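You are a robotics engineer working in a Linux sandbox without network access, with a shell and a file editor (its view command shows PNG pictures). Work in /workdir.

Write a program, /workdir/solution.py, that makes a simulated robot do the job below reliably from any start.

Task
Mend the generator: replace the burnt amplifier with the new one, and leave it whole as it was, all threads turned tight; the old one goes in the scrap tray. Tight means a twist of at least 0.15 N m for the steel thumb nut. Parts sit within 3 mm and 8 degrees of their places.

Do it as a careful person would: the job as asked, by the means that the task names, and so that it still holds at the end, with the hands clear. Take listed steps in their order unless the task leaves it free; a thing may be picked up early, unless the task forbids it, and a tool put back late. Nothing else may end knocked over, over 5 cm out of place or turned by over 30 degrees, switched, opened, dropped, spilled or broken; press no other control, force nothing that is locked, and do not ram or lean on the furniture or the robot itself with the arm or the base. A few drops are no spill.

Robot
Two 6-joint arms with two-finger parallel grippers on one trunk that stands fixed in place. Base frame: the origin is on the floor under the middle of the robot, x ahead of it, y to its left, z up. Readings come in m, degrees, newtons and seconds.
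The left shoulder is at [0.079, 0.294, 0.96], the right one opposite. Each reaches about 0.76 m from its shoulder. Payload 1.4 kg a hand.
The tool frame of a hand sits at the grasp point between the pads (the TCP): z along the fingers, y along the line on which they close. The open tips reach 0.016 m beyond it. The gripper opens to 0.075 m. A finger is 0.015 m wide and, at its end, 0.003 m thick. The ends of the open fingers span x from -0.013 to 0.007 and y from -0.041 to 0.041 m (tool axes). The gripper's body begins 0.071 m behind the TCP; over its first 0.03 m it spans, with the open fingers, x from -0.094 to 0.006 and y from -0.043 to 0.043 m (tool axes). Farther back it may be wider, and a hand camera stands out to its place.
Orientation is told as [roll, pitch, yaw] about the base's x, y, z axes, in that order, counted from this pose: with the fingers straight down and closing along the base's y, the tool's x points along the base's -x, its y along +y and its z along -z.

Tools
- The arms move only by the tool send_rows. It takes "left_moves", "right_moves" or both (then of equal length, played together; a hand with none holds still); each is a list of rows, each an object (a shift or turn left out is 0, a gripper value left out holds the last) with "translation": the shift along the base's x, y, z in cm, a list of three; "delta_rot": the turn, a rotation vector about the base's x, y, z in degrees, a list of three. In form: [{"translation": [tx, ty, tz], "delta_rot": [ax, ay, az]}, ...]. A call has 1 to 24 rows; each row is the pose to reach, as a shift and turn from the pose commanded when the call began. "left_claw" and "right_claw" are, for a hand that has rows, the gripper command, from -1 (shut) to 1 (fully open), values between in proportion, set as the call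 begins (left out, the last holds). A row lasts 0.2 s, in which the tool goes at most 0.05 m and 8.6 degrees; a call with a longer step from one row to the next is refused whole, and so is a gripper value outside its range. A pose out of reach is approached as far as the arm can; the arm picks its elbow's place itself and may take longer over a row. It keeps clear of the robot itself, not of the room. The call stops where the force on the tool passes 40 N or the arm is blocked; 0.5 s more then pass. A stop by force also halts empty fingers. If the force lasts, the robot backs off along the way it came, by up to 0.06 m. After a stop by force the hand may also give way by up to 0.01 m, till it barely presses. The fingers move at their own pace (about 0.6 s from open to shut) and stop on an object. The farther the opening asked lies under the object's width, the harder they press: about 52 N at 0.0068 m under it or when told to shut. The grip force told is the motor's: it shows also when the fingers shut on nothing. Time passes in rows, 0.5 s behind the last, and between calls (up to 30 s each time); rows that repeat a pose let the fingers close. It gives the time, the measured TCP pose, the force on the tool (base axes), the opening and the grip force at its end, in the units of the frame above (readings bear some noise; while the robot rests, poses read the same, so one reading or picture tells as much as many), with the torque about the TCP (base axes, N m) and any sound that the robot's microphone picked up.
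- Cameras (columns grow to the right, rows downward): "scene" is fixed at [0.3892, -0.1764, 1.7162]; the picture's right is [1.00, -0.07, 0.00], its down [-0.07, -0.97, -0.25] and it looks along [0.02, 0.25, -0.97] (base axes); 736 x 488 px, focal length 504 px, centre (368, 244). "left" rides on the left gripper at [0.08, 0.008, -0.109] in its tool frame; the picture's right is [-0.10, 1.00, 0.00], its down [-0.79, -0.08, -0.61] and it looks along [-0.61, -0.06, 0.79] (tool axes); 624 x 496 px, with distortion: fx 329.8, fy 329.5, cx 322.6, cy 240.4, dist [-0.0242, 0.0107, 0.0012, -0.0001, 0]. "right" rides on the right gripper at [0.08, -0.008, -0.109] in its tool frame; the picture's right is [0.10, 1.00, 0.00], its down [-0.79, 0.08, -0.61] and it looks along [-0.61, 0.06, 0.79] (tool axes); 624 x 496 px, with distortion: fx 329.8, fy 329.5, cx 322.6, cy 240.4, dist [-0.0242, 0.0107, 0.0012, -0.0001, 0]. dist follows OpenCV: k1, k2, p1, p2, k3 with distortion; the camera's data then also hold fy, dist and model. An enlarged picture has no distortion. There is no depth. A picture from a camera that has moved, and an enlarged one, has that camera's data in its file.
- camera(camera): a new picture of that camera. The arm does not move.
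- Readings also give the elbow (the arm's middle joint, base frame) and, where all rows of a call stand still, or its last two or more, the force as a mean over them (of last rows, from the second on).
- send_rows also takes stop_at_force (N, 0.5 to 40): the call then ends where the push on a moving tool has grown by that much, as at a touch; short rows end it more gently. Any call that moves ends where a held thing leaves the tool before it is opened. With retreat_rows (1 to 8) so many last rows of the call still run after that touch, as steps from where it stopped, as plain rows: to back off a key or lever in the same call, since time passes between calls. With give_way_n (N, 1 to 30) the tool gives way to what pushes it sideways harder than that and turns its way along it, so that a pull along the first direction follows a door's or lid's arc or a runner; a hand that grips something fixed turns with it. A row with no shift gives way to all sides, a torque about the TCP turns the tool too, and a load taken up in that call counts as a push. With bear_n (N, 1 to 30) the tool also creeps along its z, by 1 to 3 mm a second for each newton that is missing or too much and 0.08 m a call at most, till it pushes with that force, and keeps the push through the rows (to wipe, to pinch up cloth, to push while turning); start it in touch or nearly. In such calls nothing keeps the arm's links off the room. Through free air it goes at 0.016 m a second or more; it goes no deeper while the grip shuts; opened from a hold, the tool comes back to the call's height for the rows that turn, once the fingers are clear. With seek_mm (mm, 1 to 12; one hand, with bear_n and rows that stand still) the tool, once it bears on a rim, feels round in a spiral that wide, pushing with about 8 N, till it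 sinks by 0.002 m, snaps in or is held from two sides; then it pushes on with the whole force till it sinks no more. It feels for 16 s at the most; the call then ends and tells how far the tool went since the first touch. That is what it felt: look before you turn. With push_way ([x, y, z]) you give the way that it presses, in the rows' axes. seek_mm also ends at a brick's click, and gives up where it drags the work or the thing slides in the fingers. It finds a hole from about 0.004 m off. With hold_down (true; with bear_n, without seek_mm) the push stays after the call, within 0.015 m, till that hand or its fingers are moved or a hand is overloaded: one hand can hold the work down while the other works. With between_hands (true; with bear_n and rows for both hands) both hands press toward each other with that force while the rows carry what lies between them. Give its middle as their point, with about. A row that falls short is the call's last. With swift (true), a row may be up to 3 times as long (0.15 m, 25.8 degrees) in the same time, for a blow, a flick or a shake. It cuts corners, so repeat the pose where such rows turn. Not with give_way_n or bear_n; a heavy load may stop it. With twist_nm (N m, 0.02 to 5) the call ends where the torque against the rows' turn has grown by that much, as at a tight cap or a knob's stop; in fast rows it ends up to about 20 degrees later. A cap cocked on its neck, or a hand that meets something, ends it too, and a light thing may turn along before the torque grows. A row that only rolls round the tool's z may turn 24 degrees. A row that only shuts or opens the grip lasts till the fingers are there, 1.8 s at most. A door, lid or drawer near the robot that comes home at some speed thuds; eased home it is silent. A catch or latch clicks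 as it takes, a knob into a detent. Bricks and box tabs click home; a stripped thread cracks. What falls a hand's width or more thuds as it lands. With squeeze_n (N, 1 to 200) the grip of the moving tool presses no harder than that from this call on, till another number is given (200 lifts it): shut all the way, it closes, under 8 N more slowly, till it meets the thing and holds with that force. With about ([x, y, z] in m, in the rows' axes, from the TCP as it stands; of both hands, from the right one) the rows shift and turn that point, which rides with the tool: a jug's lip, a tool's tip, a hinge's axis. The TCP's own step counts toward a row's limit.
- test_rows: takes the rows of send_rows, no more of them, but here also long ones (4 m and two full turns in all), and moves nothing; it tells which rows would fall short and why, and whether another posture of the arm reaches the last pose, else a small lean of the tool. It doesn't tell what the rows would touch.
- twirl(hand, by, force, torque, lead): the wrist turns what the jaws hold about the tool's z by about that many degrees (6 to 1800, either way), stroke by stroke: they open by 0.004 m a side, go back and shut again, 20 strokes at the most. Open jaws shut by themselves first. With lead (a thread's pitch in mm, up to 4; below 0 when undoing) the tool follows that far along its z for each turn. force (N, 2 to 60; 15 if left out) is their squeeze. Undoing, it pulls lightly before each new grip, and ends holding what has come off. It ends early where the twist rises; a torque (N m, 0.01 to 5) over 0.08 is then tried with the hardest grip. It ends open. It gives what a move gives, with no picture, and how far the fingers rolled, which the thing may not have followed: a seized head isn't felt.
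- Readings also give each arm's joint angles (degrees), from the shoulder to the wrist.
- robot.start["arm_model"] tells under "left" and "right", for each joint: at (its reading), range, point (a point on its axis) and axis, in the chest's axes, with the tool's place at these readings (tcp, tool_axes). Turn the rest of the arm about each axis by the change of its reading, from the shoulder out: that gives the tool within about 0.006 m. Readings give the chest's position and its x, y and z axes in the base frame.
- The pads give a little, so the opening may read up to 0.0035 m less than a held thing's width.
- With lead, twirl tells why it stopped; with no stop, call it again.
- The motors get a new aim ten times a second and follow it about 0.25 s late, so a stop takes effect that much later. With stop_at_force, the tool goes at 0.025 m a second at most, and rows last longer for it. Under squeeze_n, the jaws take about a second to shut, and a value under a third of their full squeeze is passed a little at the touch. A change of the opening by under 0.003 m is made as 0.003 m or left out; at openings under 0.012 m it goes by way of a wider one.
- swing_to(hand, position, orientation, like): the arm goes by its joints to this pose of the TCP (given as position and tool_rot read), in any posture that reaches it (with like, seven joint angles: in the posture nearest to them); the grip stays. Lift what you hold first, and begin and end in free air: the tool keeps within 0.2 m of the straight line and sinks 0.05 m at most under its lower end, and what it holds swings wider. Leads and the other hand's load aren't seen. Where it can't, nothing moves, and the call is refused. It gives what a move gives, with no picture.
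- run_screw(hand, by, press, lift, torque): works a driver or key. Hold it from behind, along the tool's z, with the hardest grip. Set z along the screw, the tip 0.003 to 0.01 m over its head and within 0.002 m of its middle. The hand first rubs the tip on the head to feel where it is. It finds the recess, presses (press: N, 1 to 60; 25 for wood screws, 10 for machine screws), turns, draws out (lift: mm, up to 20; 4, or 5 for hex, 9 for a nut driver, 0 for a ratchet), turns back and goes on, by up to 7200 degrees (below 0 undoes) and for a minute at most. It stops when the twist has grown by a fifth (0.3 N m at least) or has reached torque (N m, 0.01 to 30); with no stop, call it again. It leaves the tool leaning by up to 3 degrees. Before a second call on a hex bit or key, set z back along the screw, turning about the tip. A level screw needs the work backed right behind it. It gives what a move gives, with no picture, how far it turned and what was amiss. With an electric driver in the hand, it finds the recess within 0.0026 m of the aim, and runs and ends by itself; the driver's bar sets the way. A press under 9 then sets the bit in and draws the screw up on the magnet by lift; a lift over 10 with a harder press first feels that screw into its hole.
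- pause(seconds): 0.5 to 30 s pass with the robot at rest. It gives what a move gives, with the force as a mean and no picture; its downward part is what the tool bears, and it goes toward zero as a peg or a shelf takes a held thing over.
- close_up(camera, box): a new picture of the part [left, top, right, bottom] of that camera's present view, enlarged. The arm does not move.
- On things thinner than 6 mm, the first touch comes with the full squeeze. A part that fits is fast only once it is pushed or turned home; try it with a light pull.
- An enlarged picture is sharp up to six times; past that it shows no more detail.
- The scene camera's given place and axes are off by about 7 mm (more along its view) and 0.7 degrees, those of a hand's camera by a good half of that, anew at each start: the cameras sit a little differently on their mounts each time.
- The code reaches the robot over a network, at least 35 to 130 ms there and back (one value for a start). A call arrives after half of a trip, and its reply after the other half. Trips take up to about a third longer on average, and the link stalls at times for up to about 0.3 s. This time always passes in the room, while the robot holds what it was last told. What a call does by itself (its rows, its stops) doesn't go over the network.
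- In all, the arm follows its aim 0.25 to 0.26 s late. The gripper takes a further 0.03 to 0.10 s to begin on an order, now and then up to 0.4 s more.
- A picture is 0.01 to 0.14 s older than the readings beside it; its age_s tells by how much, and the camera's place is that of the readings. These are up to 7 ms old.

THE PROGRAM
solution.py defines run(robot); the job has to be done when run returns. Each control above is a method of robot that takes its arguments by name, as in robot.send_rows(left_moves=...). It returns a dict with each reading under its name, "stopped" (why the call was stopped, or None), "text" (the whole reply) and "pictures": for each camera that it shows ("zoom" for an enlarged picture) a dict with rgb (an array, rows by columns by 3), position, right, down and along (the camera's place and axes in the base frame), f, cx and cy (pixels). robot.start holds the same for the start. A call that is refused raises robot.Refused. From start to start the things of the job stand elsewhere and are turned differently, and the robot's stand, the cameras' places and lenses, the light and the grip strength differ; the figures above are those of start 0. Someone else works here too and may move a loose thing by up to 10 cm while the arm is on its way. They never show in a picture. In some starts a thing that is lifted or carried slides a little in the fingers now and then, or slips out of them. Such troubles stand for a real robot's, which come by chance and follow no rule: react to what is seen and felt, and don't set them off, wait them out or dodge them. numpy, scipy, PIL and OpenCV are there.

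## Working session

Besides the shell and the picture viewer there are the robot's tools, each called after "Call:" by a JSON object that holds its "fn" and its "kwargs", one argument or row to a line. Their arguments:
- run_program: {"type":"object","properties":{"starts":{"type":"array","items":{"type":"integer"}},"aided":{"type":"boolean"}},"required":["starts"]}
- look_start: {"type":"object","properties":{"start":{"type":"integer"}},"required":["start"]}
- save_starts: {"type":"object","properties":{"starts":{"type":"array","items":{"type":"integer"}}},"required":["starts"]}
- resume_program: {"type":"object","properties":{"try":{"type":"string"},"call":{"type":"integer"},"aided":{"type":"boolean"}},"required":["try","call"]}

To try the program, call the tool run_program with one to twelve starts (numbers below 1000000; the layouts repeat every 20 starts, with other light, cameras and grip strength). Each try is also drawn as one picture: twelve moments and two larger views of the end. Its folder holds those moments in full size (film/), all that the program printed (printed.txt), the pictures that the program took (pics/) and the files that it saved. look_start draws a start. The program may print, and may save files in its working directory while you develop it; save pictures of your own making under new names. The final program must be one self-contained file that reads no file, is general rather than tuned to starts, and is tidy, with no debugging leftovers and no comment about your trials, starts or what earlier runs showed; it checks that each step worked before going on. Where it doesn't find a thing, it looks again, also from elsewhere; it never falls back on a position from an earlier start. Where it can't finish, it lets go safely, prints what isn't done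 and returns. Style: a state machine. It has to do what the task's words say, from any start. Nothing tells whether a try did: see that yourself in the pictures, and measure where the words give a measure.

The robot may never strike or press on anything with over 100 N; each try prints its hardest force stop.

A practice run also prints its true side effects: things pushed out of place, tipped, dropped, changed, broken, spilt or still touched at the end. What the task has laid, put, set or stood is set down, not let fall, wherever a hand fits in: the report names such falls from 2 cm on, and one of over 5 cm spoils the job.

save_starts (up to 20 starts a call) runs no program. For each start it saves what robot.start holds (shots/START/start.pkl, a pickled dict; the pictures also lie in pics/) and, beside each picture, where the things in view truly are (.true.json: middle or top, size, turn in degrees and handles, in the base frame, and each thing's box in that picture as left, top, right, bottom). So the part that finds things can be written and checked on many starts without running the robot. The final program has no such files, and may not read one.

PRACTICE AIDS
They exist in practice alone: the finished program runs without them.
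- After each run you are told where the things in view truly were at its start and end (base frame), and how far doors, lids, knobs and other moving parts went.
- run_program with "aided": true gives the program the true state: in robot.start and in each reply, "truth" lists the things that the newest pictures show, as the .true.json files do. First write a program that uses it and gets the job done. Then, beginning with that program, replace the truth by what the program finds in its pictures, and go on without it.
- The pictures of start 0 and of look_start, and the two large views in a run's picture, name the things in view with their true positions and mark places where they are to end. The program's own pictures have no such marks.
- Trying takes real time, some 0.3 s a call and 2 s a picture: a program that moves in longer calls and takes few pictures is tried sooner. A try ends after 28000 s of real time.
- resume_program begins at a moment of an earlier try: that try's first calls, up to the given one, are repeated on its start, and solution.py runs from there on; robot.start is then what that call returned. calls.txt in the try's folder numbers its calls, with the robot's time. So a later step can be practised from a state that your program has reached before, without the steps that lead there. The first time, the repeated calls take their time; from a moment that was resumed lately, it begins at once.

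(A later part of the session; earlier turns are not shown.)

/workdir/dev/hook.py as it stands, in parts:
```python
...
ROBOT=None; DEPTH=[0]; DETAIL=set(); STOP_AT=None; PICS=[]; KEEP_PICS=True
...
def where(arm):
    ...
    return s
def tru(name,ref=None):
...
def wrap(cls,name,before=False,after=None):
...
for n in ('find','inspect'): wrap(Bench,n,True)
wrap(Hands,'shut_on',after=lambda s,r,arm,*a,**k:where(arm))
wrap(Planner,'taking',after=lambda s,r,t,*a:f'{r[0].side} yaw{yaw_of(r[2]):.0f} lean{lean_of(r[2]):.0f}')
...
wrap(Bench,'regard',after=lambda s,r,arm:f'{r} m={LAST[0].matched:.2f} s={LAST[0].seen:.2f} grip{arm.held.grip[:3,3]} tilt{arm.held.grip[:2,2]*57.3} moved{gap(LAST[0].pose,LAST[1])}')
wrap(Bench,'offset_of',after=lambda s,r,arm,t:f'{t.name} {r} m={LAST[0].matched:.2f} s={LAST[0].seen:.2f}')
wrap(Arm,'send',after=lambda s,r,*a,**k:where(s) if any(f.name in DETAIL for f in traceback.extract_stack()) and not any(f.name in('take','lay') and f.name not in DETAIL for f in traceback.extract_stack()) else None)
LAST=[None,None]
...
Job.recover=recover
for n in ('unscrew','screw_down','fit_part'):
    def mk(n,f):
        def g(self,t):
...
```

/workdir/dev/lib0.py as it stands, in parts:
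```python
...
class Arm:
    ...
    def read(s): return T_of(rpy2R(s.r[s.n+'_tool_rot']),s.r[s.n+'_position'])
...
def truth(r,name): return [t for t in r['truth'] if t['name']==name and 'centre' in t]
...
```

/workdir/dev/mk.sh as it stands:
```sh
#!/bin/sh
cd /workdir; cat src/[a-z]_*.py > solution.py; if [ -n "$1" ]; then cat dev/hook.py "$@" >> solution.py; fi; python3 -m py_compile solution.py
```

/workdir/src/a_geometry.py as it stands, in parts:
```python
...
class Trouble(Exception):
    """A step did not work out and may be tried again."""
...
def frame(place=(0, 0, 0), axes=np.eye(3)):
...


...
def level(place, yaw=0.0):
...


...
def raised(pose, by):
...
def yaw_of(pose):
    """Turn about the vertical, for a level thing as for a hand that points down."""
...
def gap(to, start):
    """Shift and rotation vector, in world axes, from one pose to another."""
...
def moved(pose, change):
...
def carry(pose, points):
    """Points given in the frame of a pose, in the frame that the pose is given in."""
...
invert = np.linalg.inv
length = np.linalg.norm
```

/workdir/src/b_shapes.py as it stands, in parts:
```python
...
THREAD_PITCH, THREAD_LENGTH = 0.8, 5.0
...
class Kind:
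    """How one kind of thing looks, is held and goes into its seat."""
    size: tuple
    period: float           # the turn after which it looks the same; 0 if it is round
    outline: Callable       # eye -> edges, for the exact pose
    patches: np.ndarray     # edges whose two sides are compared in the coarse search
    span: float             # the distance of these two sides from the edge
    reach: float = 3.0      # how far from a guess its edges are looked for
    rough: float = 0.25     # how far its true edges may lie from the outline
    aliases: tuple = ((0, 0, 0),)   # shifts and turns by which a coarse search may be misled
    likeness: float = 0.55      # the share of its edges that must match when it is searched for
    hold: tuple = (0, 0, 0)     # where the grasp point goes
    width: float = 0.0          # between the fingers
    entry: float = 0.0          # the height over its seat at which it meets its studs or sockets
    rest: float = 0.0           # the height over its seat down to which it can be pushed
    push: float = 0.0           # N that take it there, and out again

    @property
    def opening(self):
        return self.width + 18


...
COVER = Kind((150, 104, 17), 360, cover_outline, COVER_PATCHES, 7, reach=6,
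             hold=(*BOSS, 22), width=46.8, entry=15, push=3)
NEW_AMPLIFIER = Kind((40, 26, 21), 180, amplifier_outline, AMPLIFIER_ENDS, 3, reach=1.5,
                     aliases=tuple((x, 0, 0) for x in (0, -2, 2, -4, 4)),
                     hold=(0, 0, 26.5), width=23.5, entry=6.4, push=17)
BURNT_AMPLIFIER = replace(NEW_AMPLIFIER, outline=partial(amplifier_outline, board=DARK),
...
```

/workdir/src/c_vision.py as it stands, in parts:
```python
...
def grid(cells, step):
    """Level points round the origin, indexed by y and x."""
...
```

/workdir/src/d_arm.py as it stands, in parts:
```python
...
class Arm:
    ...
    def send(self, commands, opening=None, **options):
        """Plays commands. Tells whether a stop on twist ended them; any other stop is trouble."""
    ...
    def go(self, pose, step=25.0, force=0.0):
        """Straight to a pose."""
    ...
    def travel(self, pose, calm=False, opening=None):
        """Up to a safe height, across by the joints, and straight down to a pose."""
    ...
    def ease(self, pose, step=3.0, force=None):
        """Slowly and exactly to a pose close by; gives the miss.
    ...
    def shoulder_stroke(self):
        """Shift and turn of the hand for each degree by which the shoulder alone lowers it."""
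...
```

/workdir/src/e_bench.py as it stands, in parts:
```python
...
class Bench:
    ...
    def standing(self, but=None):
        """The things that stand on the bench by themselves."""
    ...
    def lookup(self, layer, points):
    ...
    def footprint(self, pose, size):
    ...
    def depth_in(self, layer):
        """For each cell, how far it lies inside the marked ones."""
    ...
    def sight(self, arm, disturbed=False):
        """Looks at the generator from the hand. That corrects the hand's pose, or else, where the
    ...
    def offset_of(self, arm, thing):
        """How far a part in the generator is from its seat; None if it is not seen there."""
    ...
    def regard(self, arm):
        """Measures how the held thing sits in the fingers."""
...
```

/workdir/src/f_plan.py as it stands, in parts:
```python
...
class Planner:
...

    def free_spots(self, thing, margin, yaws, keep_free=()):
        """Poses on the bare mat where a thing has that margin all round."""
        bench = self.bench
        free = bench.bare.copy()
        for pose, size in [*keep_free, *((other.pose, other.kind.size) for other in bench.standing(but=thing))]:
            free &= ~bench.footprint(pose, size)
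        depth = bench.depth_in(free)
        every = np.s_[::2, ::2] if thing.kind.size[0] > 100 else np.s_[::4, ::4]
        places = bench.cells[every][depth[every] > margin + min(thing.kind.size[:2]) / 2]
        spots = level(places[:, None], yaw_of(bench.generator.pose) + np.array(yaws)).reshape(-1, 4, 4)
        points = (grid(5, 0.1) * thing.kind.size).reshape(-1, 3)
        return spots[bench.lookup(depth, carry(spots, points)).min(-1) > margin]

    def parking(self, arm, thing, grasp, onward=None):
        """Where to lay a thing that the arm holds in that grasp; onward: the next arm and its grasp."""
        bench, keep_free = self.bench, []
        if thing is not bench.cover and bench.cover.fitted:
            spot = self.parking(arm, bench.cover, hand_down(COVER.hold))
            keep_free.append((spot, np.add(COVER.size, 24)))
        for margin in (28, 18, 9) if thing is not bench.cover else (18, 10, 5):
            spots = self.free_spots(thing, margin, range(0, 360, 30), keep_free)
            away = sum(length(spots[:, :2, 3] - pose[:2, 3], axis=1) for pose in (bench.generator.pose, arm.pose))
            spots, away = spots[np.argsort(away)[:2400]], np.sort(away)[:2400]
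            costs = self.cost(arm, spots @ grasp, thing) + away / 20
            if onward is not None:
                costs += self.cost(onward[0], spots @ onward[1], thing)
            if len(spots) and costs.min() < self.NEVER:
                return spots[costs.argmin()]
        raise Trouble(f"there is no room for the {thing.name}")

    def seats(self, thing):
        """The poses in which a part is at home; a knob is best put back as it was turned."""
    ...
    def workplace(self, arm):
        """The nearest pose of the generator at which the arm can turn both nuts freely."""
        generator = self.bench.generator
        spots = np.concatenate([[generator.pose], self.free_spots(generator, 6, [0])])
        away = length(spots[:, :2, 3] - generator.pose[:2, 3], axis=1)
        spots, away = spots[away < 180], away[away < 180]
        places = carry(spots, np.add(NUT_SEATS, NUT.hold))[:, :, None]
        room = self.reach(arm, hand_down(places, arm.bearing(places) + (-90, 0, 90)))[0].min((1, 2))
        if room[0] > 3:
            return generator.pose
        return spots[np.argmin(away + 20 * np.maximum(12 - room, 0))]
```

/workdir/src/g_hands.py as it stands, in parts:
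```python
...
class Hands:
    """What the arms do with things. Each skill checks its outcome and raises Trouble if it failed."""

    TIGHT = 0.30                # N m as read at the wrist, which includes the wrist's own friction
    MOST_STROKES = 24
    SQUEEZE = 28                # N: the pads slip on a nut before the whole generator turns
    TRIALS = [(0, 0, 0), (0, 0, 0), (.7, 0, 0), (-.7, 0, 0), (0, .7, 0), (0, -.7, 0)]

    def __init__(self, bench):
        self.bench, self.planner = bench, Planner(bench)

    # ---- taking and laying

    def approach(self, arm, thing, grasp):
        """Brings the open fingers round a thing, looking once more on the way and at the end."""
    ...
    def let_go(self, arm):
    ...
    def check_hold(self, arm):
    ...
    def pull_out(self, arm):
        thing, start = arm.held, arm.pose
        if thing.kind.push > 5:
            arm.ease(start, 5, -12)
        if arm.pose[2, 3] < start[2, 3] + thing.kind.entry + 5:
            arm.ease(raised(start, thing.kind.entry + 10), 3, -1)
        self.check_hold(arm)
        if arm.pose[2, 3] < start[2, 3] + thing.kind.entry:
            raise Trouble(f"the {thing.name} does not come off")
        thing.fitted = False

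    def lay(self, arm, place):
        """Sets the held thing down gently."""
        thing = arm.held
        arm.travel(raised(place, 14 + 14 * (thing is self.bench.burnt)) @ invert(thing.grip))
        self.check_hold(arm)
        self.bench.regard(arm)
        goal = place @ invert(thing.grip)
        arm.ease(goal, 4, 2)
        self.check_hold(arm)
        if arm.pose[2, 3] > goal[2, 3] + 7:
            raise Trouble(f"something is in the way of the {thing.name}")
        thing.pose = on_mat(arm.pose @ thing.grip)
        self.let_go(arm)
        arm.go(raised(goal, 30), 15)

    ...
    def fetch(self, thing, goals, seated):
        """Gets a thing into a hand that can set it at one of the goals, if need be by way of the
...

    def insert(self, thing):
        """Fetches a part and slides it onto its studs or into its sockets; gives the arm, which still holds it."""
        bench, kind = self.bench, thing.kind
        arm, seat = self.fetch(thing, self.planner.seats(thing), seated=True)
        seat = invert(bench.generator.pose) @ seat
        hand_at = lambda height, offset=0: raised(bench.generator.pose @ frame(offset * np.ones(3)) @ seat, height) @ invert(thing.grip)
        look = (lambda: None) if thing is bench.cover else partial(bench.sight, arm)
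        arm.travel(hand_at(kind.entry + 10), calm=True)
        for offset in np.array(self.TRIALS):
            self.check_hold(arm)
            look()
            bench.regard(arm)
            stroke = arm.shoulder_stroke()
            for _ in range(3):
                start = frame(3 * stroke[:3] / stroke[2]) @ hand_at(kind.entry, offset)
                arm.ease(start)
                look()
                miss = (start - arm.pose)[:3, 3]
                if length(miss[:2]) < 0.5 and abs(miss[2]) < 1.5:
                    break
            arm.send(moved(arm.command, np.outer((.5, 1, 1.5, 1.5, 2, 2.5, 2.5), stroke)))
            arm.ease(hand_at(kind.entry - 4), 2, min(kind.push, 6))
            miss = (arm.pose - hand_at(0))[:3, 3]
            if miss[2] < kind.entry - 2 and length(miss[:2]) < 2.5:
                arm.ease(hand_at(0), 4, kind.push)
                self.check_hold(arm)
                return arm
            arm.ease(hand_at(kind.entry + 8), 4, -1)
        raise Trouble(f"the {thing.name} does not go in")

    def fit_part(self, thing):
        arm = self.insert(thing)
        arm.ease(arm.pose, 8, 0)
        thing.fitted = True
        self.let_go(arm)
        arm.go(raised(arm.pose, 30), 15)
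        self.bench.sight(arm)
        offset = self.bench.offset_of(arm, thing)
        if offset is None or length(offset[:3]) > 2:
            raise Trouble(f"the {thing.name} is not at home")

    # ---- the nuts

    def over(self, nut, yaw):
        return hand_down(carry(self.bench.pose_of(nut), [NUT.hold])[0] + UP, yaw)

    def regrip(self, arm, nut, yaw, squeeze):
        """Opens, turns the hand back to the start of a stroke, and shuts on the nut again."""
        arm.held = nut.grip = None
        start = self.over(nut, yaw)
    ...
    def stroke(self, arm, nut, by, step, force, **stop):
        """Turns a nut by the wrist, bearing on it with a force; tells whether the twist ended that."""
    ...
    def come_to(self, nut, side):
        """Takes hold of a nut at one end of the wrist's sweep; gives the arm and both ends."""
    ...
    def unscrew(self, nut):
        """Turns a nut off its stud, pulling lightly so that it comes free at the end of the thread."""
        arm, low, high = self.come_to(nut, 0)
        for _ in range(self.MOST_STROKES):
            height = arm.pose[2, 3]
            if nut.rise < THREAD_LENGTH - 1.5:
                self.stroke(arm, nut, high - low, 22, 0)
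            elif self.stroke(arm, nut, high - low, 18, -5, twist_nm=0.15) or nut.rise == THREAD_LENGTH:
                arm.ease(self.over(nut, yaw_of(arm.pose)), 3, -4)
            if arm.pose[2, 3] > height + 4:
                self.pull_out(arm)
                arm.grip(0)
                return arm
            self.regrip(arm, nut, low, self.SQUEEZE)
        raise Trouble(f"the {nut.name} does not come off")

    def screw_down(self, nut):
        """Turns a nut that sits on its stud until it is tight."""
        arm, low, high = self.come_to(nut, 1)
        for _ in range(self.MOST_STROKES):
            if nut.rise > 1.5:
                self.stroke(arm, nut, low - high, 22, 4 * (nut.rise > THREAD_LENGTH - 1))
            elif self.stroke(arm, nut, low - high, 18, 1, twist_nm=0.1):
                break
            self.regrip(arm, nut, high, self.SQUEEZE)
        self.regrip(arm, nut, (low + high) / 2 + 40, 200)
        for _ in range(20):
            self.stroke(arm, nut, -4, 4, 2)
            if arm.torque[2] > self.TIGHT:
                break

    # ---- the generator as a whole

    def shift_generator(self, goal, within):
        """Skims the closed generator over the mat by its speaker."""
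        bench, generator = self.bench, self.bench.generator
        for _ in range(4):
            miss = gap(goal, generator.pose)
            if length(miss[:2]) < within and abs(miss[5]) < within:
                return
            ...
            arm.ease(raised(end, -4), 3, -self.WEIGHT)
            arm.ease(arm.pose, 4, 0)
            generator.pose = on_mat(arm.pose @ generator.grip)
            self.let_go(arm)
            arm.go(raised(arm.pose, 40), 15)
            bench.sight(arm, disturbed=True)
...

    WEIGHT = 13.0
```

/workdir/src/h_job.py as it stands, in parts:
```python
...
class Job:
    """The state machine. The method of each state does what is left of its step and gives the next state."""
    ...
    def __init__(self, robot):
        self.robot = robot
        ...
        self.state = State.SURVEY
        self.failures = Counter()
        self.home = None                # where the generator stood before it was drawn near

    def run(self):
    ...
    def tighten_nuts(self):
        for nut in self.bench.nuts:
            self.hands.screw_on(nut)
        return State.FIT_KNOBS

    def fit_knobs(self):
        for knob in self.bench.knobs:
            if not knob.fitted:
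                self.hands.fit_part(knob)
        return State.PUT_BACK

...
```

```bash
cd /workdir; cat > dev/sub.py <<'E'
def sub(p,*pairs):
    s=open(p).read()
    for a,b in pairs:
        assert s.count(a)==1,(p,a,s.count(a))
        s=s.replace(a,b)
    open(p,'w').write(s)
def between(p,a,b,new):
    s=open(p).read(); i=s.index(a); j=s.index(b,i) if b else len(s)
    open(p,'w').write(s[:i]+new+s[j:])
E
python3 - <<'E'
exec(open('dev/sub.py').read())
between('src/f_plan.py','    def free_spots','    def parking','''    def elbow_room(self, thing, poses, keep_free=()):
        """How much bare mat a thing would have all round it at each of the poses."""
        bench = self.bench
        free = bench.bare.copy()
        for pose, size in [*keep_free, *((other.pose, other.kind.size) for other in bench.standing(but=thing))]:
            free &= ~bench.footprint(pose, size)
        points = (grid(5, 0.1) * thing.kind.size).reshape(-1, 3)
        return bench.lookup(bench.depth_in(free), carry(poses, points)).min(-1)

    def free_spots(self, thing, margin, yaws, keep_free=()):
        """Poses on the bare mat where a thing has that margin all round."""
        bench = self.bench
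        every = np.s_[::2, ::2] if thing.kind.size[0] > 100 else np.s_[::4, ::4]
        places = bench.cells[every][bench.bare[every]]
        spots = level(places[:, None], yaw_of(bench.generator.pose) + np.array(yaws)).reshape(-1, 4, 4)
        return spots[self.elbow_room(thing, spots, keep_free) > margin]

''')
sub('src/f_plan.py',("""        spots, away = spots[away < 180], away[away < 180]
""","""        ways = moved(generator.pose, np.multiply.outer((.25, .5, .75), gap(spots, generator.pose)))
        passable = (away == 0) | (away < 180) & (self.elbow_room(generator, ways).min(0) > 0)
        spots, away = spots[passable], away[passable]
"""))
between('src/g_hands.py','    def screw_down','    # ---- the generator as a whole','''    def screw_down(self, nut):
        """Turns a nut that sits on its stud until it is tight."""
        arm, low, high = self.come_to(nut, 1)
        for _ in range(self.MOST_STROKES):
            if nut.rise > 1.5:
                self.stroke(arm, nut, low - high, 22, 4 * (nut.rise > THREAD_LENGTH - 1))
            elif self.stroke(arm, nut, low - high, 18, 1, twist_nm=0.1):
                nut.rise = 0.0
                self.regrip(arm, nut, (low + high) / 2 + 45, 200)
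                if self.stroke(arm, nut, -90, 3, 1, twist_nm=self.TIGHT) and self.resists(arm, nut):
                    return self.leave(arm)
            self.regrip(arm, nut, high, self.SQUEEZE)
        raise Trouble(f"the {nut.name} does not get tight")

    def resists(self, arm, nut):
        """Whether a nut stands a twist well above the least that counts as tight."""
        return self.stroke(arm, nut, -12, 2, 1, twist_nm=0.75 * self.TIGHT)

''')
between('src/g_hands.py','    def insert','    # ---- the nuts','''    def insert(self, thing):
        """Fetches a part and slides it onto its studs or into its sockets; gives the arm, which still holds it."""
        bench, kind = self.bench, thing.kind
        arm, seat = self.fetch(thing, self.planner.seats(thing), seated=True)
        seat = invert(bench.generator.pose) @ seat
        lead = max(2, kind.entry / 4)

        def hand_at(height, offset=(0, 0)):
            return bench.generator.pose @ frame((*offset, height)) @ seat @ invert(thing.grip)

        def look():
            if thing is not bench.cover:
                bench.sight(arm)

        arm.travel(hand_at(kind.entry + 10), calm=True)
        for offset in self.TRIALS:
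            self.check_hold(arm)
            look()
            bench.regard(arm)
            dip = arm.shoulder_stroke()
            for _ in range(3):
                start = frame(3 * dip[:3] / dip[2]) @ hand_at(kind.entry, kind.play * np.array(offset))
                arm.ease(start)
                look()
                miss = (start - arm.pose)[:3, 3]
                if length(miss[:2]) < 0.7 * kind.play and abs(miss[2]) < 1.5:
                    break
            arm.send(moved(arm.command, np.outer((.5, 1, 1.5, 1.5, 2, 2.5, 2.5), dip)))
            arm.ease(hand_at(kind.entry - 2 * lead), 2, min(kind.push, 6))
            miss = (arm.pose - hand_at(0))[:3, 3]
            if miss[2] < kind.entry - lead and length(miss[:2]) < 3:
                arm.ease(hand_at(kind.rest), 4, kind.push)
                self.check_hold(arm)
                thing.fitted, thing.rise = True, kind.rest
                arm.ease(arm.pose, 8, 0)
                return arm
            arm.ease(hand_at(kind.entry + 8), 4, -1)
        raise Trouble(f"the {thing.name} does not go in")

    def leave(self, arm):
        """Lets go of a part in the generator and sees that it is at home."""
        thing = arm.held
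        self.let_go(arm)
        arm.go(raised(arm.pose, 30), 15)
        self.bench.sight(arm)
        offset = self.bench.offset_of(arm, thing)
        if offset is None or length(offset[:3]) > 2:
            raise Trouble(f"the {thing.name} is not at home")

    def fit_part(self, thing):
        self.leave(self.insert(thing))

''')
sub('src/g_hands.py',
("""    TIGHT = 0.30                # N m as read at the wrist, which includes the wrist's own friction
""","""    TIGHT = 0.27                # N m
    WEIGHT = 13.0               # N, of the generator
"""),
("""
    WEIGHT = 13.0
""",""),
("TRIALS = [(0, 0, 0), (0, 0, 0), (.7, 0, 0), (-.7, 0, 0), (0, .7, 0), (0, -.7, 0)]","TRIALS = [(0, 0), (0, 0), (1, 0), (-1, 0), (0, 1), (0, -1)]"),
("high - low, 18, -5, twist_nm","high - low, 18, -4, twist_nm"),
("        thing.fitted = False\n","        thing.fitted, thing.rise = False, 0.0\n"),
("""            raise Trouble(f"something is in the way of the {thing.name}")
""","""            self.bench.bare &= ~self.bench.footprint(place, thing.kind.size)
            raise Trouble(f"something is in the way of the {thing.name}")
"""),
)
sub('src/b_shapes.py',
("""    rest: float = 0.0 ""","""    play: float = 1.0           # how far aside it may be there and still slide in
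    rest: float = 0.0 """),
("entry=6.4, push=17","entry=6.4, play=0.7, push=17"),
("entry=15, push=3","entry=15, play=1.5, push=3"),
)
sub('src/h_job.py',
("""            self.hands.screw_on(nut)
""","""            if not nut.fitted:
                self.hands.fit_part(nut)
            if nut not in self.finished:
                self.hands.screw_down(nut)
                self.finished.add(nut)
"""),
("""            if not knob.fitted:
                self.hands.fit_part(knob)
""","""            if knob not in self.finished:
                self.hands.fit_part(knob)
                self.finished.add(knob)
"""),
("""        self.failures = Counter()
""","""        self.failures = Counter()
        self.finished = set()           # nuts and knobs that are back for good
"""))
sub('dev/hook.py',
("wrap(Bench,'offset_of',after=lambda s,r,arm,t:f'{t.name} {r} m={LAST[0].matched:.2f} s={LAST[0].seen:.2f}')",
"""TRUE={'cover':'generator cover','knob':'ribbed knob','nut':'steel thumb nut','amplifier':'amplifier'}
def rel(t):
    c=ROBOT.truth.get('generator case')
    return tru(TRUE[t.name.split()[-1]],level(np.array(c[0]['centre'])*1000*(1,1,0),c[0]['yaw'])) if c else ''
wrap(Bench,'offset_of',after=lambda s,r,arm,t:f'{t.name} {r} m={LAST[0].matched:.2f} s={LAST[0].seen:.2f} true {rel(t)}')
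wrap(Hands,'stroke',after=lambda s,r,arm,nut,by,*a,**k:f'{by:.0f} {r} rise{nut.rise:.1f} '+where(arm).split(' part')[0] if k or 'strokes' in DETAIL else None)"""),
("wrap(Hands,'shut_on',after=lambda s,r,arm,*a,**k:where(arm))","wrap(Hands,'shut_on',after=lambda s,r,arm,*a,**k:None if any(f.name=='regrip' for f in traceback.extract_stack()) else where(arm))"),
("('unscrew','screw_down','fit_part'):\n    def mk","('unscrew','screw_down','fit_part'):\n    def mk"))
E
cat > dev/y1.py <<'E'
DETAIL={'insert','pull_out'}
Job.ATTEMPTS=3
E
dev/mk.sh dev/y1.py; python3 /tmp/q.py | tail -8
```

```text
018_start2 work G[0 0]y0l0 [238, 234] l G[-130  -50]y-90l0 l G[-141    6]y0l0 l G[18 96]y0l0 l G[ 74 -97]y0l0 l G[-112  114]y0l0 3s
018_start19 work G[0 0]y0l0 [234, 234] l G[-24  94]y0l0 l G[-13 -98]y0l0 l G[ 33 105]y-60l0 l G[-261   62]y120l0 l G[-148    4]y90l0 3s
018_start0 work G[0 0]y-0l0 [236, 232] l G[ 45 -97]y-30l0 l G[-23 -97]y-0l0 l G[-57  96]y-0l0 l G[-125   95]y-30l0 l G[-148  -40]y-90l0 4s
018_start6 work G[-87 -33]y-0l0 [236, 232] l G[-140   62]y-30l0 l G[-72  64]y30l0 l G[-197   95]y30l0 l G[-265   94]y60l0 l G[-240  -41]y-90l0 3s
017_start14 work G[0 0]y0l0 [240, 234] l G[ 31 103]y-30l0 l G[111 -89]y0l0 l G[179 -89]y60l0 l G[  32 -101]y0l0 l G[-122   85]y60l0 3s
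017_start16 work G[-88 -24]y-0l0 [234, 232] l G[-194   84]y-30l0 l G[-262   85]y60l0 l G[-70  94]y-0l0 l G[-13 105]y90l0 l G[-235  -46]y-90l0 2s
017_start17 work G[0 0]y-0l0 [240, 234] l G[ 27 -95]y-60l0 l G[-121   50]y90l0 l G[37 97]y-0l0 l G[-111  107]y-0l0 l G[178  70]y90l0 2s
017_start3 work G[-19  -1]y0l0 [234, 232] l G[-51 -96]y-60l0 l G[-112   87]y60l0 l G[-55  96]y30l0 l G[-168  101]y0l0 l G[-190  -29]y0l0 5s
```

Call:
{"fn": "run_program", "kwargs": {
  "starts": [20,22,26,28,33,37],
  "aided": true
}}

```text
start 20: the program ran to its end; ended at 1066 s after 498 calls; force stops 2, the hardest at 40 N; side effects: none; picture: runs/026_start20/film.png
truly, at the start (base frame, m): generator cover middle [0.407, 0.088, 0.79], turned -45.0 degrees; amplifier middle [0.575, 0.026, 0.756], turned -145.0 degrees; steel thumb nut middle [0.385, 0.149, 0.792], turned -45.0 degrees; steel thumb nut middle [0.467, 0.067, 0.792], turned -45.0 degrees; ribbed knob middle [0.366, 0.09, 0.794], turned -45.0 degrees; ribbed knob middle [0.408, 0.047, 0.794], turned -45.0 degrees; scrap tray top [0.557, -0.109, 0.75], turned -154.0 degrees; generator case middle [0.407, 0.088, 0.771], turned -45.0 degrees; repair work board middle [0.421, 0.103, 0.747], turned -45.0 degrees; generator leaflet middle [0.643, 0.302, 0.873], turned -52.0 degrees; scrap tray middle [0.557, -0.109, 0.758], turned 26.0 degrees; folded club t-shirt middle [0.232, 0.567, 0.771], turned -44.0 degrees
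truly, at the end (base frame, m): generator cover middle [0.405, 0.085, 0.79], turned -47.0 degrees; steel thumb nut middle [0.385, 0.147, 0.792], turned -18.0 degrees; steel thumb nut middle [0.464, 0.062, 0.792], turned -28.0 degrees; ribbed knob middle [0.466, 0.171, 0.754], turned -75.0 degrees; ribbed knob middle [0.51, 0.125, 0.754], turned -106.0 degrees; burnt amplifier middle [0.557, -0.112, 0.76], turned -94.0 degrees; scrap tray top [0.557, -0.109, 0.75], turned -154.0 degrees; generator case middle [0.404, 0.085, 0.771], turned -47.0 degrees; repair work board middle [0.421, 0.102, 0.747], turned -45.0 degrees; scrap tray middle [0.557, -0.109, 0.758], turned 26.0 degrees; generator leaflet middle [0.643, 0.302, 0.873], turned -52.0 degrees
Trouble in 'lay the burnt amplifier in the scrap tray': the fingers did not get round the burnt amplifier.
Trouble in 'turn the nuts on tight': the left arm stopped: stopped in row 12 (left hand): the force on the tool passed its limit at 40 N (the readings are from after the stop); the commanded pose is now the measured one.
Trouble in 'turn the nuts on tight': the left arm stopped: stopped in row 13 (left hand): the force on the tool passed its limit at 40 N (the readings are from after the stop); the commanded pose is now the measured one.
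Trouble in 'turn the nuts on tight': the right nut is not at home.

start 22: the program ran to its end; ended at 225 s after 99 calls; force stops 0; side effects: tg nut1 is still touched; picture: runs/026_start22/film.png
truly, at the start (base frame, m): generator cover middle [0.336, 0.088, 0.79], turned -45.0 degrees; amplifier middle [0.431, -0.111, 0.756], turned 12.0 degrees; steel thumb nut middle [0.315, 0.149, 0.792], turned -45.0 degrees; steel thumb nut middle [0.397, 0.067, 0.792], turned -45.0 degrees; ribbed knob middle [0.295, 0.09, 0.794], turned -45.0 degrees; ribbed knob middle [0.337, 0.047, 0.794], turned -45.0 degrees; scrap tray top [0.488, 0.024, 0.75], turned 19.0 degrees; generator case middle [0.336, 0.088, 0.771], turned -45.0 degrees; repair work board middle [0.35, 0.103, 0.747], turned -45.0 degrees; generator leaflet middle [0.487, 0.379, 0.873], turned -43.0 degrees; scrap tray middle [0.488, 0.024, 0.758], turned -161.0 degrees; folded club t-shirt middle [0.161, 0.567, 0.771], turned -44.0 degrees
truly, at the end (base frame, m): generator cover middle [0.335, 0.088, 0.79], turned -44.0 degrees; amplifier middle [0.431, -0.111, 0.756], turned 12.0 degrees; steel thumb nut middle [0.188, 0.442, 0.986], turned 125.0 degrees; steel thumb nut middle [0.396, 0.068, 0.792], turned -44.0 degrees; ribbed knob middle [0.245, 0.177, 0.754], turned -75.0 degrees; ribbed knob middle [0.278, 0.019, 0.754], turned -45.0 degrees; scrap tray top [0.488, 0.024, 0.75], turned 19.0 degrees; folded club t-shirt middle [0.161, 0.567, 0.771], turned -44.0 degrees; folded club t-shirt middle [0.164, 0.576, 0.75], turned -46.0 degrees; generator leaflet middle [0.487, 0.379, 0.873], turned -43.0 degrees
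Trouble in 'undo the nuts': something is in the way of the left nut.
Trouble in 'undo the nuts': something is in the way of the left nut.
Trouble in 'undo the nuts': something is in the way of the left nut.

start 26: the program ran to its end; ended at 562 s after 283 calls; force stops 0; side effects: tg case was pushed out of place; picture: runs/026_start26/film.png
truly, at the start (base frame, m): generator cover middle [0.477, 0.018, 0.79], turned -45.0 degrees; amplifier middle [0.474, -0.141, 0.756], turned -130.0 degrees; steel thumb nut middle [0.456, 0.078, 0.792], turned -45.0 degrees; steel thumb nut middle [0.538, -0.004, 0.792], turned -45.0 degrees; ribbed knob middle [0.436, 0.019, 0.794], turned -45.0 degrees; ribbed knob middle [0.479, -0.023, 0.794], turned -45.0 degrees; scrap tray top [0.615, -0.181, 0.75], turned -94.0 degrees; generator case middle [0.477, 0.018, 0.771], turned -45.0 degrees; repair work board middle [0.491, 0.032, 0.747], turned -45.0 degrees; generator leaflet middle [0.614, 0.296, 0.873], turned -44.0 degrees; folded club t-shirt middle [0.302, 0.496, 0.771], turned -44.0 degrees; folded club t-shirt middle [0.305, 0.506, 0.75], turned -46.0 degrees; scrap tray middle [0.615, -0.181, 0.758], turned 86.0 degrees
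truly, at the end (base frame, m): generator cover middle [0.367, 0.227, 0.754], turned 15.0 degrees; amplifier middle [0.474, -0.141, 0.756], turned -130.0 degrees; steel thumb nut middle [0.516, 0.119, 0.753], turned 83.0 degrees; steel thumb nut middle [0.418, -0.061, 0.753], turned -138.0 degrees; ribbed knob middle [0.467, 0.146, 0.754], turned -44.0 degrees; ribbed knob middle [0.276, 0.1, 0.754], turned -14.0 degrees; burnt amplifier middle [0.419, 0.086, 0.769], turned -44.0 degrees; scrap tray top [0.615, -0.181, 0.75], turned -94.0 degrees; folded club t-shirt middle [0.302, 0.496, 0.771], turned -44.0 degrees; folded club t-shirt middle [0.305, 0.506, 0.75], turned -46.0 degrees; generator leaflet middle [0.614, 0.296, 0.873], turned -44.0 degrees
Trouble in 'bring the generator within reach': the left arm stopped: stopped in row 8 (left hand): the held thing left the tool; the commanded pose is now the measured one.
Trouble in 'lay the burnt amplifier in the scrap tray': the scrap tray was not where it had been.
Trouble in 'lay the burnt amplifier in the scrap tray': the scrap tray was not where it had been.
Trouble in 'lay the burnt amplifier in the scrap tray': the scrap tray was not where it had been.

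start 28: the program ran to its end; ended at 1021 s after 503 calls; force stops 0; side effects: none; picture: runs/026_start28/film.png
truly, at the start (base frame, m): generator cover middle [0.442, 0.194, 0.79], turned -45.0 degrees; amplifier middle [0.533, -0.035, 0.756], turned 170.0 degrees; steel thumb nut middle [0.421, 0.255, 0.792], turned -45.0 degrees; steel thumb nut middle [0.503, 0.173, 0.792], turned -45.0 degrees; ribbed knob middle [0.401, 0.196, 0.794], turned -45.0 degrees; ribbed knob middle [0.443, 0.153, 0.794], turned -45.0 degrees; scrap tray top [0.603, 0.053, 0.75], turned -13.0 degrees; generator case middle [0.442, 0.194, 0.771], turned -45.0 degrees; repair work board middle [0.456, 0.209, 0.747], turned -45.0 degrees; generator leaflet middle [0.632, 0.443, 0.873], turned -47.0 degrees; scrap tray middle [0.603, 0.053, 0.758], turned 167.0 degrees; folded club t-shirt middle [0.267, 0.673, 0.771], turned -44.0 degrees
truly, at the end (base frame, m): generator cover middle [0.441, 0.192, 0.79], turned -46.0 degrees; steel thumb nut middle [0.42, 0.253, 0.792], turned -2.0 degrees; steel thumb nut middle [0.501, 0.17, 0.792], turned -75.0 degrees; ribbed knob middle [0.399, 0.194, 0.794], turned -45.0 degrees; ribbed knob middle [0.441, 0.151, 0.794], turned -47.0 degrees; burnt amplifier middle [0.585, 0.055, 0.76], turned -12.0 degrees; scrap tray top [0.603, 0.053, 0.75], turned -13.0 degrees; folded club t-shirt middle [0.267, 0.673, 0.771], turned -44.0 degrees; folded club t-shirt middle [0.27, 0.682, 0.75], turned -46.0 degrees; generator case middle [0.44, 0.192, 0.771], turned -46.0 degrees; repair work board middle [0.456, 0.209, 0.747], turned -45.0 degrees
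Trouble in 'plug in the new amplifier': the fingers did not get round the new amplifier.

start 33: the program ran to its end; ended at 400 s after 171 calls; force stops 0; side effects: none; picture: runs/026_start33/film.png
truly, at the start (base frame, m): generator cover middle [0.442, 0.124, 0.79], turned -45.0 degrees; amplifier middle [0.313, 0.11, 0.756], turned 93.0 degrees; steel thumb nut middle [0.421, 0.185, 0.792], turned -45.0 degrees; steel thumb nut middle [0.503, 0.103, 0.792], turned -45.0 degrees; ribbed knob middle [0.401, 0.125, 0.794], turned -45.0 degrees; ribbed knob middle [0.443, 0.083, 0.794], turned -45.0 degrees; scrap tray top [0.651, -0.028, 0.75], turned 135.0 degrees; generator case middle [0.442, 0.124, 0.771], turned -45.0 degrees; repair work board middle [0.456, 0.138, 0.747], turned -45.0 degrees; generator leaflet middle [0.659, 0.345, 0.873], turned -41.0 degrees; scrap tray middle [0.651, -0.028, 0.758], turned -45.0 degrees; folded club t-shirt middle [0.267, 0.602, 0.771], turned -44.0 degrees
truly, at the end (base frame, m): generator cover middle [0.392, 0.276, 0.754], turned 14.0 degrees; amplifier middle [0.313, 0.11, 0.756], turned 93.0 degrees; steel thumb nut middle [0.517, 0.198, 0.753], turned 9.0 degrees; steel thumb nut middle [0.277, 0.166, 0.753], turned -28.0 degrees; ribbed knob middle [0.375, 0.056, 0.754], turned -75.0 degrees; ribbed knob middle [0.427, 0.008, 0.754], turned -4.0 degrees; burnt amplifier middle [0.452, 0.134, 0.769], turned -45.0 degrees; scrap tray top [0.651, -0.028, 0.75], turned 135.0 degrees; folded club t-shirt middle [0.267, 0.602, 0.771], turned -44.0 degrees; folded club t-shirt middle [0.27, 0.612, 0.75], turned -46.0 degrees; generator case middle [0.441, 0.122, 0.771], turned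 -45.0 degrees
Trouble in 'pull off the knobs': the left arm stopped: stopped in row 11 (left hand): the held thing left the tool; the commanded pose is now the measured one.
Trouble in 'lay the burnt amplifier in the scrap tray': the generator is not in view.
Trouble in 'lay the burnt amplifier in the scrap tray': the generator is not in view.
Trouble in 'lay the burnt amplifier in the scrap tray': the generator is not in view.

start 37: the program ran to its end; ended at 971 s after 453 calls; force stops 0; side effects: none; picture: runs/026_start37/film.png
truly, at the start (base frame, m): generator cover middle [0.301, 0.124, 0.79], turned -45.0 degrees; amplifier middle [0.351, 0.216, 0.756], turned -50.0 degrees; steel thumb nut middle [0.279, 0.185, 0.792], turned -45.0 degrees; steel thumb nut middle [0.361, 0.103, 0.792], turned -45.0 degrees; ribbed knob middle [0.26, 0.125, 0.794], turned -45.0 degrees; ribbed knob middle [0.302, 0.083, 0.794], turned -45.0 degrees; scrap tray top [0.337, -0.087, 0.75], turned 119.0 degrees; scrap tray middle [0.337, -0.087, 0.758], turned -61.0 degrees; generator case middle [0.301, 0.124, 0.771], turned -45.0 degrees; repair work board middle [0.315, 0.138, 0.747], turned -45.0 degrees; generator leaflet middle [0.483, 0.409, 0.873], turned -50.0 degrees; folded club t-shirt middle [0.125, 0.602, 0.771], turned -44.0 degrees
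truly, at the end (base frame, m): generator cover middle [0.3, 0.125, 0.79], turned -45.0 degrees; steel thumb nut middle [0.28, 0.186, 0.792], turned -97.0 degrees; steel thumb nut middle [0.362, 0.104, 0.792], turned -11.0 degrees; ribbed knob middle [0.26, 0.126, 0.795], turned -39.0 degrees; ribbed knob middle [0.302, 0.084, 0.795], turned -45.0 degrees; burnt amplifier middle [0.333, -0.085, 0.76], turned -61.0 degrees; scrap tray top [0.337, -0.087, 0.75], turned 119.0 degrees; folded club t-shirt middle [0.125, 0.602, 0.771], turned -44.0 degrees; folded club t-shirt middle [0.128, 0.612, 0.75], turned -46.0 degrees; generator leaflet middle [0.483, 0.409, 0.873], turned -50.0 degrees; generator case middle [0.301, 0.125, 0.771], turned -45.0 degrees; repair work board middle [0.315, 0.138, 0.747], turned -45.0 degrees; scrap tray middle [0.337, -0.087, 0.758], turned -61.0 degrees
```

```bash
cd /workdir; for d in runs/026_*; do echo "== $d"; grep -E "=====|PRINT|Error|!!" $d/log.txt | cut -c1-150 | tr '\n' '|' | sed 's/  */ /g; s/=====//g'; echo; done
```

```text
== runs/026_start20
#0 0s  SURVEY|#25 36s  DRAW_NEAR|#25 36s  PULL_KNOBS|#32 52s !! heard: pop|#43 75s !! heard: pop|#48 86s  UNDO_NUTS|#99 218s  unscrew right nut|#155 362s  LIFT_COVER|#167 390s  SCRAP_AMPLIFIER|#186 433s !! heard: pop|#204 472s PRINT Trouble in 'lay the burnt amplifier in the scrap tray': the fingers did not get round the burnt amplifier.|#204 472s  SCRAP_AMPLIFIER|#223 511s  FIT_AMPLIFIER|#294 642s !! heard: snap|#299 648s  FIT_COVER|#320 687s  TIGHTEN_NUTS|#347 730s  screw_down left nut|#390 839s !! stopped in row 6 (left hand): the torque grew by the amount asked; the commanded pose is now the measured one|#396 852s !! stopped in row 6 (left hand): the torque grew by the amount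 asked; the commanded pose is now the measured one|#397 853s !! stopped in row 3 (left hand): the torque grew by the amount asked; the commanded pose is now the measured one|#401 855s  fit_part right nut|#429 904s  screw_down right nut|#441 933s !! stopped in row 12 (left hand): the force on the tool passed its limit at 40 N (the readings are from after the stop); the commanded po|#441 933s PRINT Trouble in 'turn the nuts on tight': the left arm stopped: stopped in row 12 (left hand): the force on the tool passed its limit at |#441 933s  TIGHTEN_NUTS|#463 990s !! stopped in row 13 (left hand): the force on the tool passed its limit at 40 N (the readings are from after the stop); the commanded po|#463 990s PRINT Trouble in 'turn the nuts on tight': the left arm stopped: stopped in row 13 (left hand): the force on the tool passed its limit at |#463 990s  TIGHTEN_NUTS|#486 1047s !! stopped in row 7 (left hand): the torque grew by the amount asked; the commanded pose is now the measured one|#492 1061s !! stopped in row 8 (left hand): the torque grew by the amount asked; the commanded pose is now the measured one|#493 1062s !! stopped in row 3 (left hand): the torque grew by the amount asked; the commanded pose is now the measured one|#497 1065s PRINT Trouble in 'turn the nuts on tight': the right nut is not at home.|#498 1066s  END|
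== runs/026_start22
#0 0s  SURVEY|#21 33s  DRAW_NEAR|#21 33s  PULL_KNOBS|#27 46s !! heard: pop|#38 69s !! heard: pop|#43 78s  UNDO_NUTS|#92 205s PRINT Trouble in 'undo the nuts': something is in the way of the left nut.|#92 205s  UNDO_NUTS|#95 213s PRINT Trouble in 'undo the nuts': something is in the way of the left nut.|#95 213s  UNDO_NUTS|#98 220s PRINT Trouble in 'undo the nuts': something is in the way of the left nut.|#99 225s  END|
== runs/026_start26
#0 0s  SURVEY|#34 43s  DRAW_NEAR|#44 68s !! stopped in row 8 (left hand): the held thing left the tool; the commanded pose is now the measured one|#44 68s PRINT Trouble in 'bring the generator within reach': the left arm stopped: stopped in row 8 (left hand): the held thing left the tool; the|#44 68s  DRAW_NEAR|#62 114s  PULL_KNOBS|#69 130s !! heard: pop|#80 154s !! heard: pop|#85 163s  UNDO_NUTS|#137 297s  unscrew right nut|#192 447s  LIFT_COVER|#205 477s  SCRAP_AMPLIFIER|#239 516s PRINT Trouble in 'lay the burnt amplifier in the scrap tray': the scrap tray was not where it had been.|#239 516s  SCRAP_AMPLIFIER|#267 544s PRINT Trouble in 'lay the burnt amplifier in the scrap tray': the scrap tray was not where it had been.|#267 544s  SCRAP_AMPLIFIER|#282 555s PRINT Trouble in 'lay the burnt amplifier in the scrap tray': the scrap tray was not where it had been.|#283 562s  END|
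== runs/026_start28
#0 0s  SURVEY|#27 36s  DRAW_NEAR|#27 36s  PULL_KNOBS|#33 50s !! heard: pop|#44 73s !! heard: pop|#49 83s  UNDO_NUTS|#102 216s  unscrew right nut|#157 355s  LIFT_COVER|#169 383s  SCRAP_AMPLIFIER|#178 402s !! heard: pop|#198 441s  FIT_AMPLIFIER|#208 459s PRINT Trouble in 'plug in the new amplifier': the fingers did not get round the new amplifier.|#208 459s  FIT_AMPLIFIER|#268 561s !! heard: snap|#273 567s  FIT_COVER|#294 605s  TIGHTEN_NUTS|#318 644s  screw_down left nut|#361 753s !! stopped in row 5 (left hand): the torque grew by the amount asked; the commanded pose is now the measured one|#366 764s !! stopped in row 7 (left hand): the torque grew by the amount asked; the commanded pose is now the measured one|#367 765s !! stopped in row 3 (left hand): the torque grew by the amount asked; the commanded pose is now the measured one|#371 768s  fit_part right nut|#396 806s  screw_down right nut|#444 928s !! stopped in row 7 (left hand): the torque grew by the amount asked; the commanded pose is now the measured one|#448 935s !! stopped in row 6 (left hand): the torque grew by the amount asked; the commanded pose is now the measured one|#449 936s !! stopped in row 3 (left hand): the torque grew by the amount asked; the commanded pose is now the measured one|#453 938s  FIT_KNOBS|#474 975s !! heard: snap|#479 980s  fit_part volume knob|#497 1011s !! heard: snap|#502 1016s  PUT_BACK|#503 1021s  END|
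== runs/026_start33
#0 0s  SURVEY|#23 34s  DRAW_NEAR|#23 34s  PULL_KNOBS|#29 47s !! heard: pop|#40 70s !! heard: pop|#41 74s !! stopped in row 11 (left hand): the held thing left the tool; the commanded pose is now the measured one|#41 74s PRINT Trouble in 'pull off the knobs': the left arm stopped: stopped in row 11 (left hand): the held thing left the tool; the commanded po|#41 74s  PULL_KNOBS|#42 75s  UNDO_NUTS|#94 210s  unscrew right nut|#152 359s  LIFT_COVER|#163 384s  SCRAP_AMPLIFIER|#166 391s PRINT Trouble in 'lay the burnt amplifier in the scrap tray': the generator is not in view.|#166 391s  SCRAP_AMPLIFIER|#168 393s PRINT Trouble in 'lay the burnt amplifier in the scrap tray': the generator is not in view.|#168 393s  SCRAP_AMPLIFIER|#170 395s PRINT Trouble in 'lay the burnt amplifier in the scrap tray': the generator is not in view.|#171 400s  END|
== runs/026_start37
#0 0s  SURVEY|#21 33s  DRAW_NEAR|#21 33s  PULL_KNOBS|#27 46s !! heard: pop|#39 71s !! heard: pop|#44 80s  UNDO_NUTS|#92 206s !! stopped in row 3 (left hand): the torque grew by the amount asked; the commanded pose is now the measured one|#105 237s  unscrew right nut|#157 373s  LIFT_COVER|#168 398s  SCRAP_AMPLIFIER|#189 449s !! heard: pop|#194 459s  FIT_AMPLIFIER|#223 514s !! heard: snap|#228 519s  FIT_COVER|#248 556s  TIGHTEN_NUTS|#272 592s  screw_down left nut|#316 705s !! stopped in row 3 (left hand): the torque grew by the amount asked; the commanded pose is now the measured one|#323 722s !! stopped in row 8 (left hand): the torque grew by the amount asked; the commanded pose is now the measured one|#324 723s !! stopped in row 3 (left hand): the torque grew by the amount asked; the commanded pose is now the measured one|#328 725s  fit_part right nut|#354 766s  screw_down right nut|#397 879s !!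 stopped in row 5 (left hand): the torque grew by the amount asked; the commanded pose is now the measured one|#401 887s !! stopped in row 7 (left hand): the torque grew by the amount asked; the commanded pose is now the measured one|#402 889s !! stopped in row 3 (left hand): the torque grew by the amount asked; the commanded pose is now the measured one|#406 891s  FIT_KNOBS|#431 932s  fit_part volume knob|#452 966s  PUT_BACK|#453 971s  END|
```

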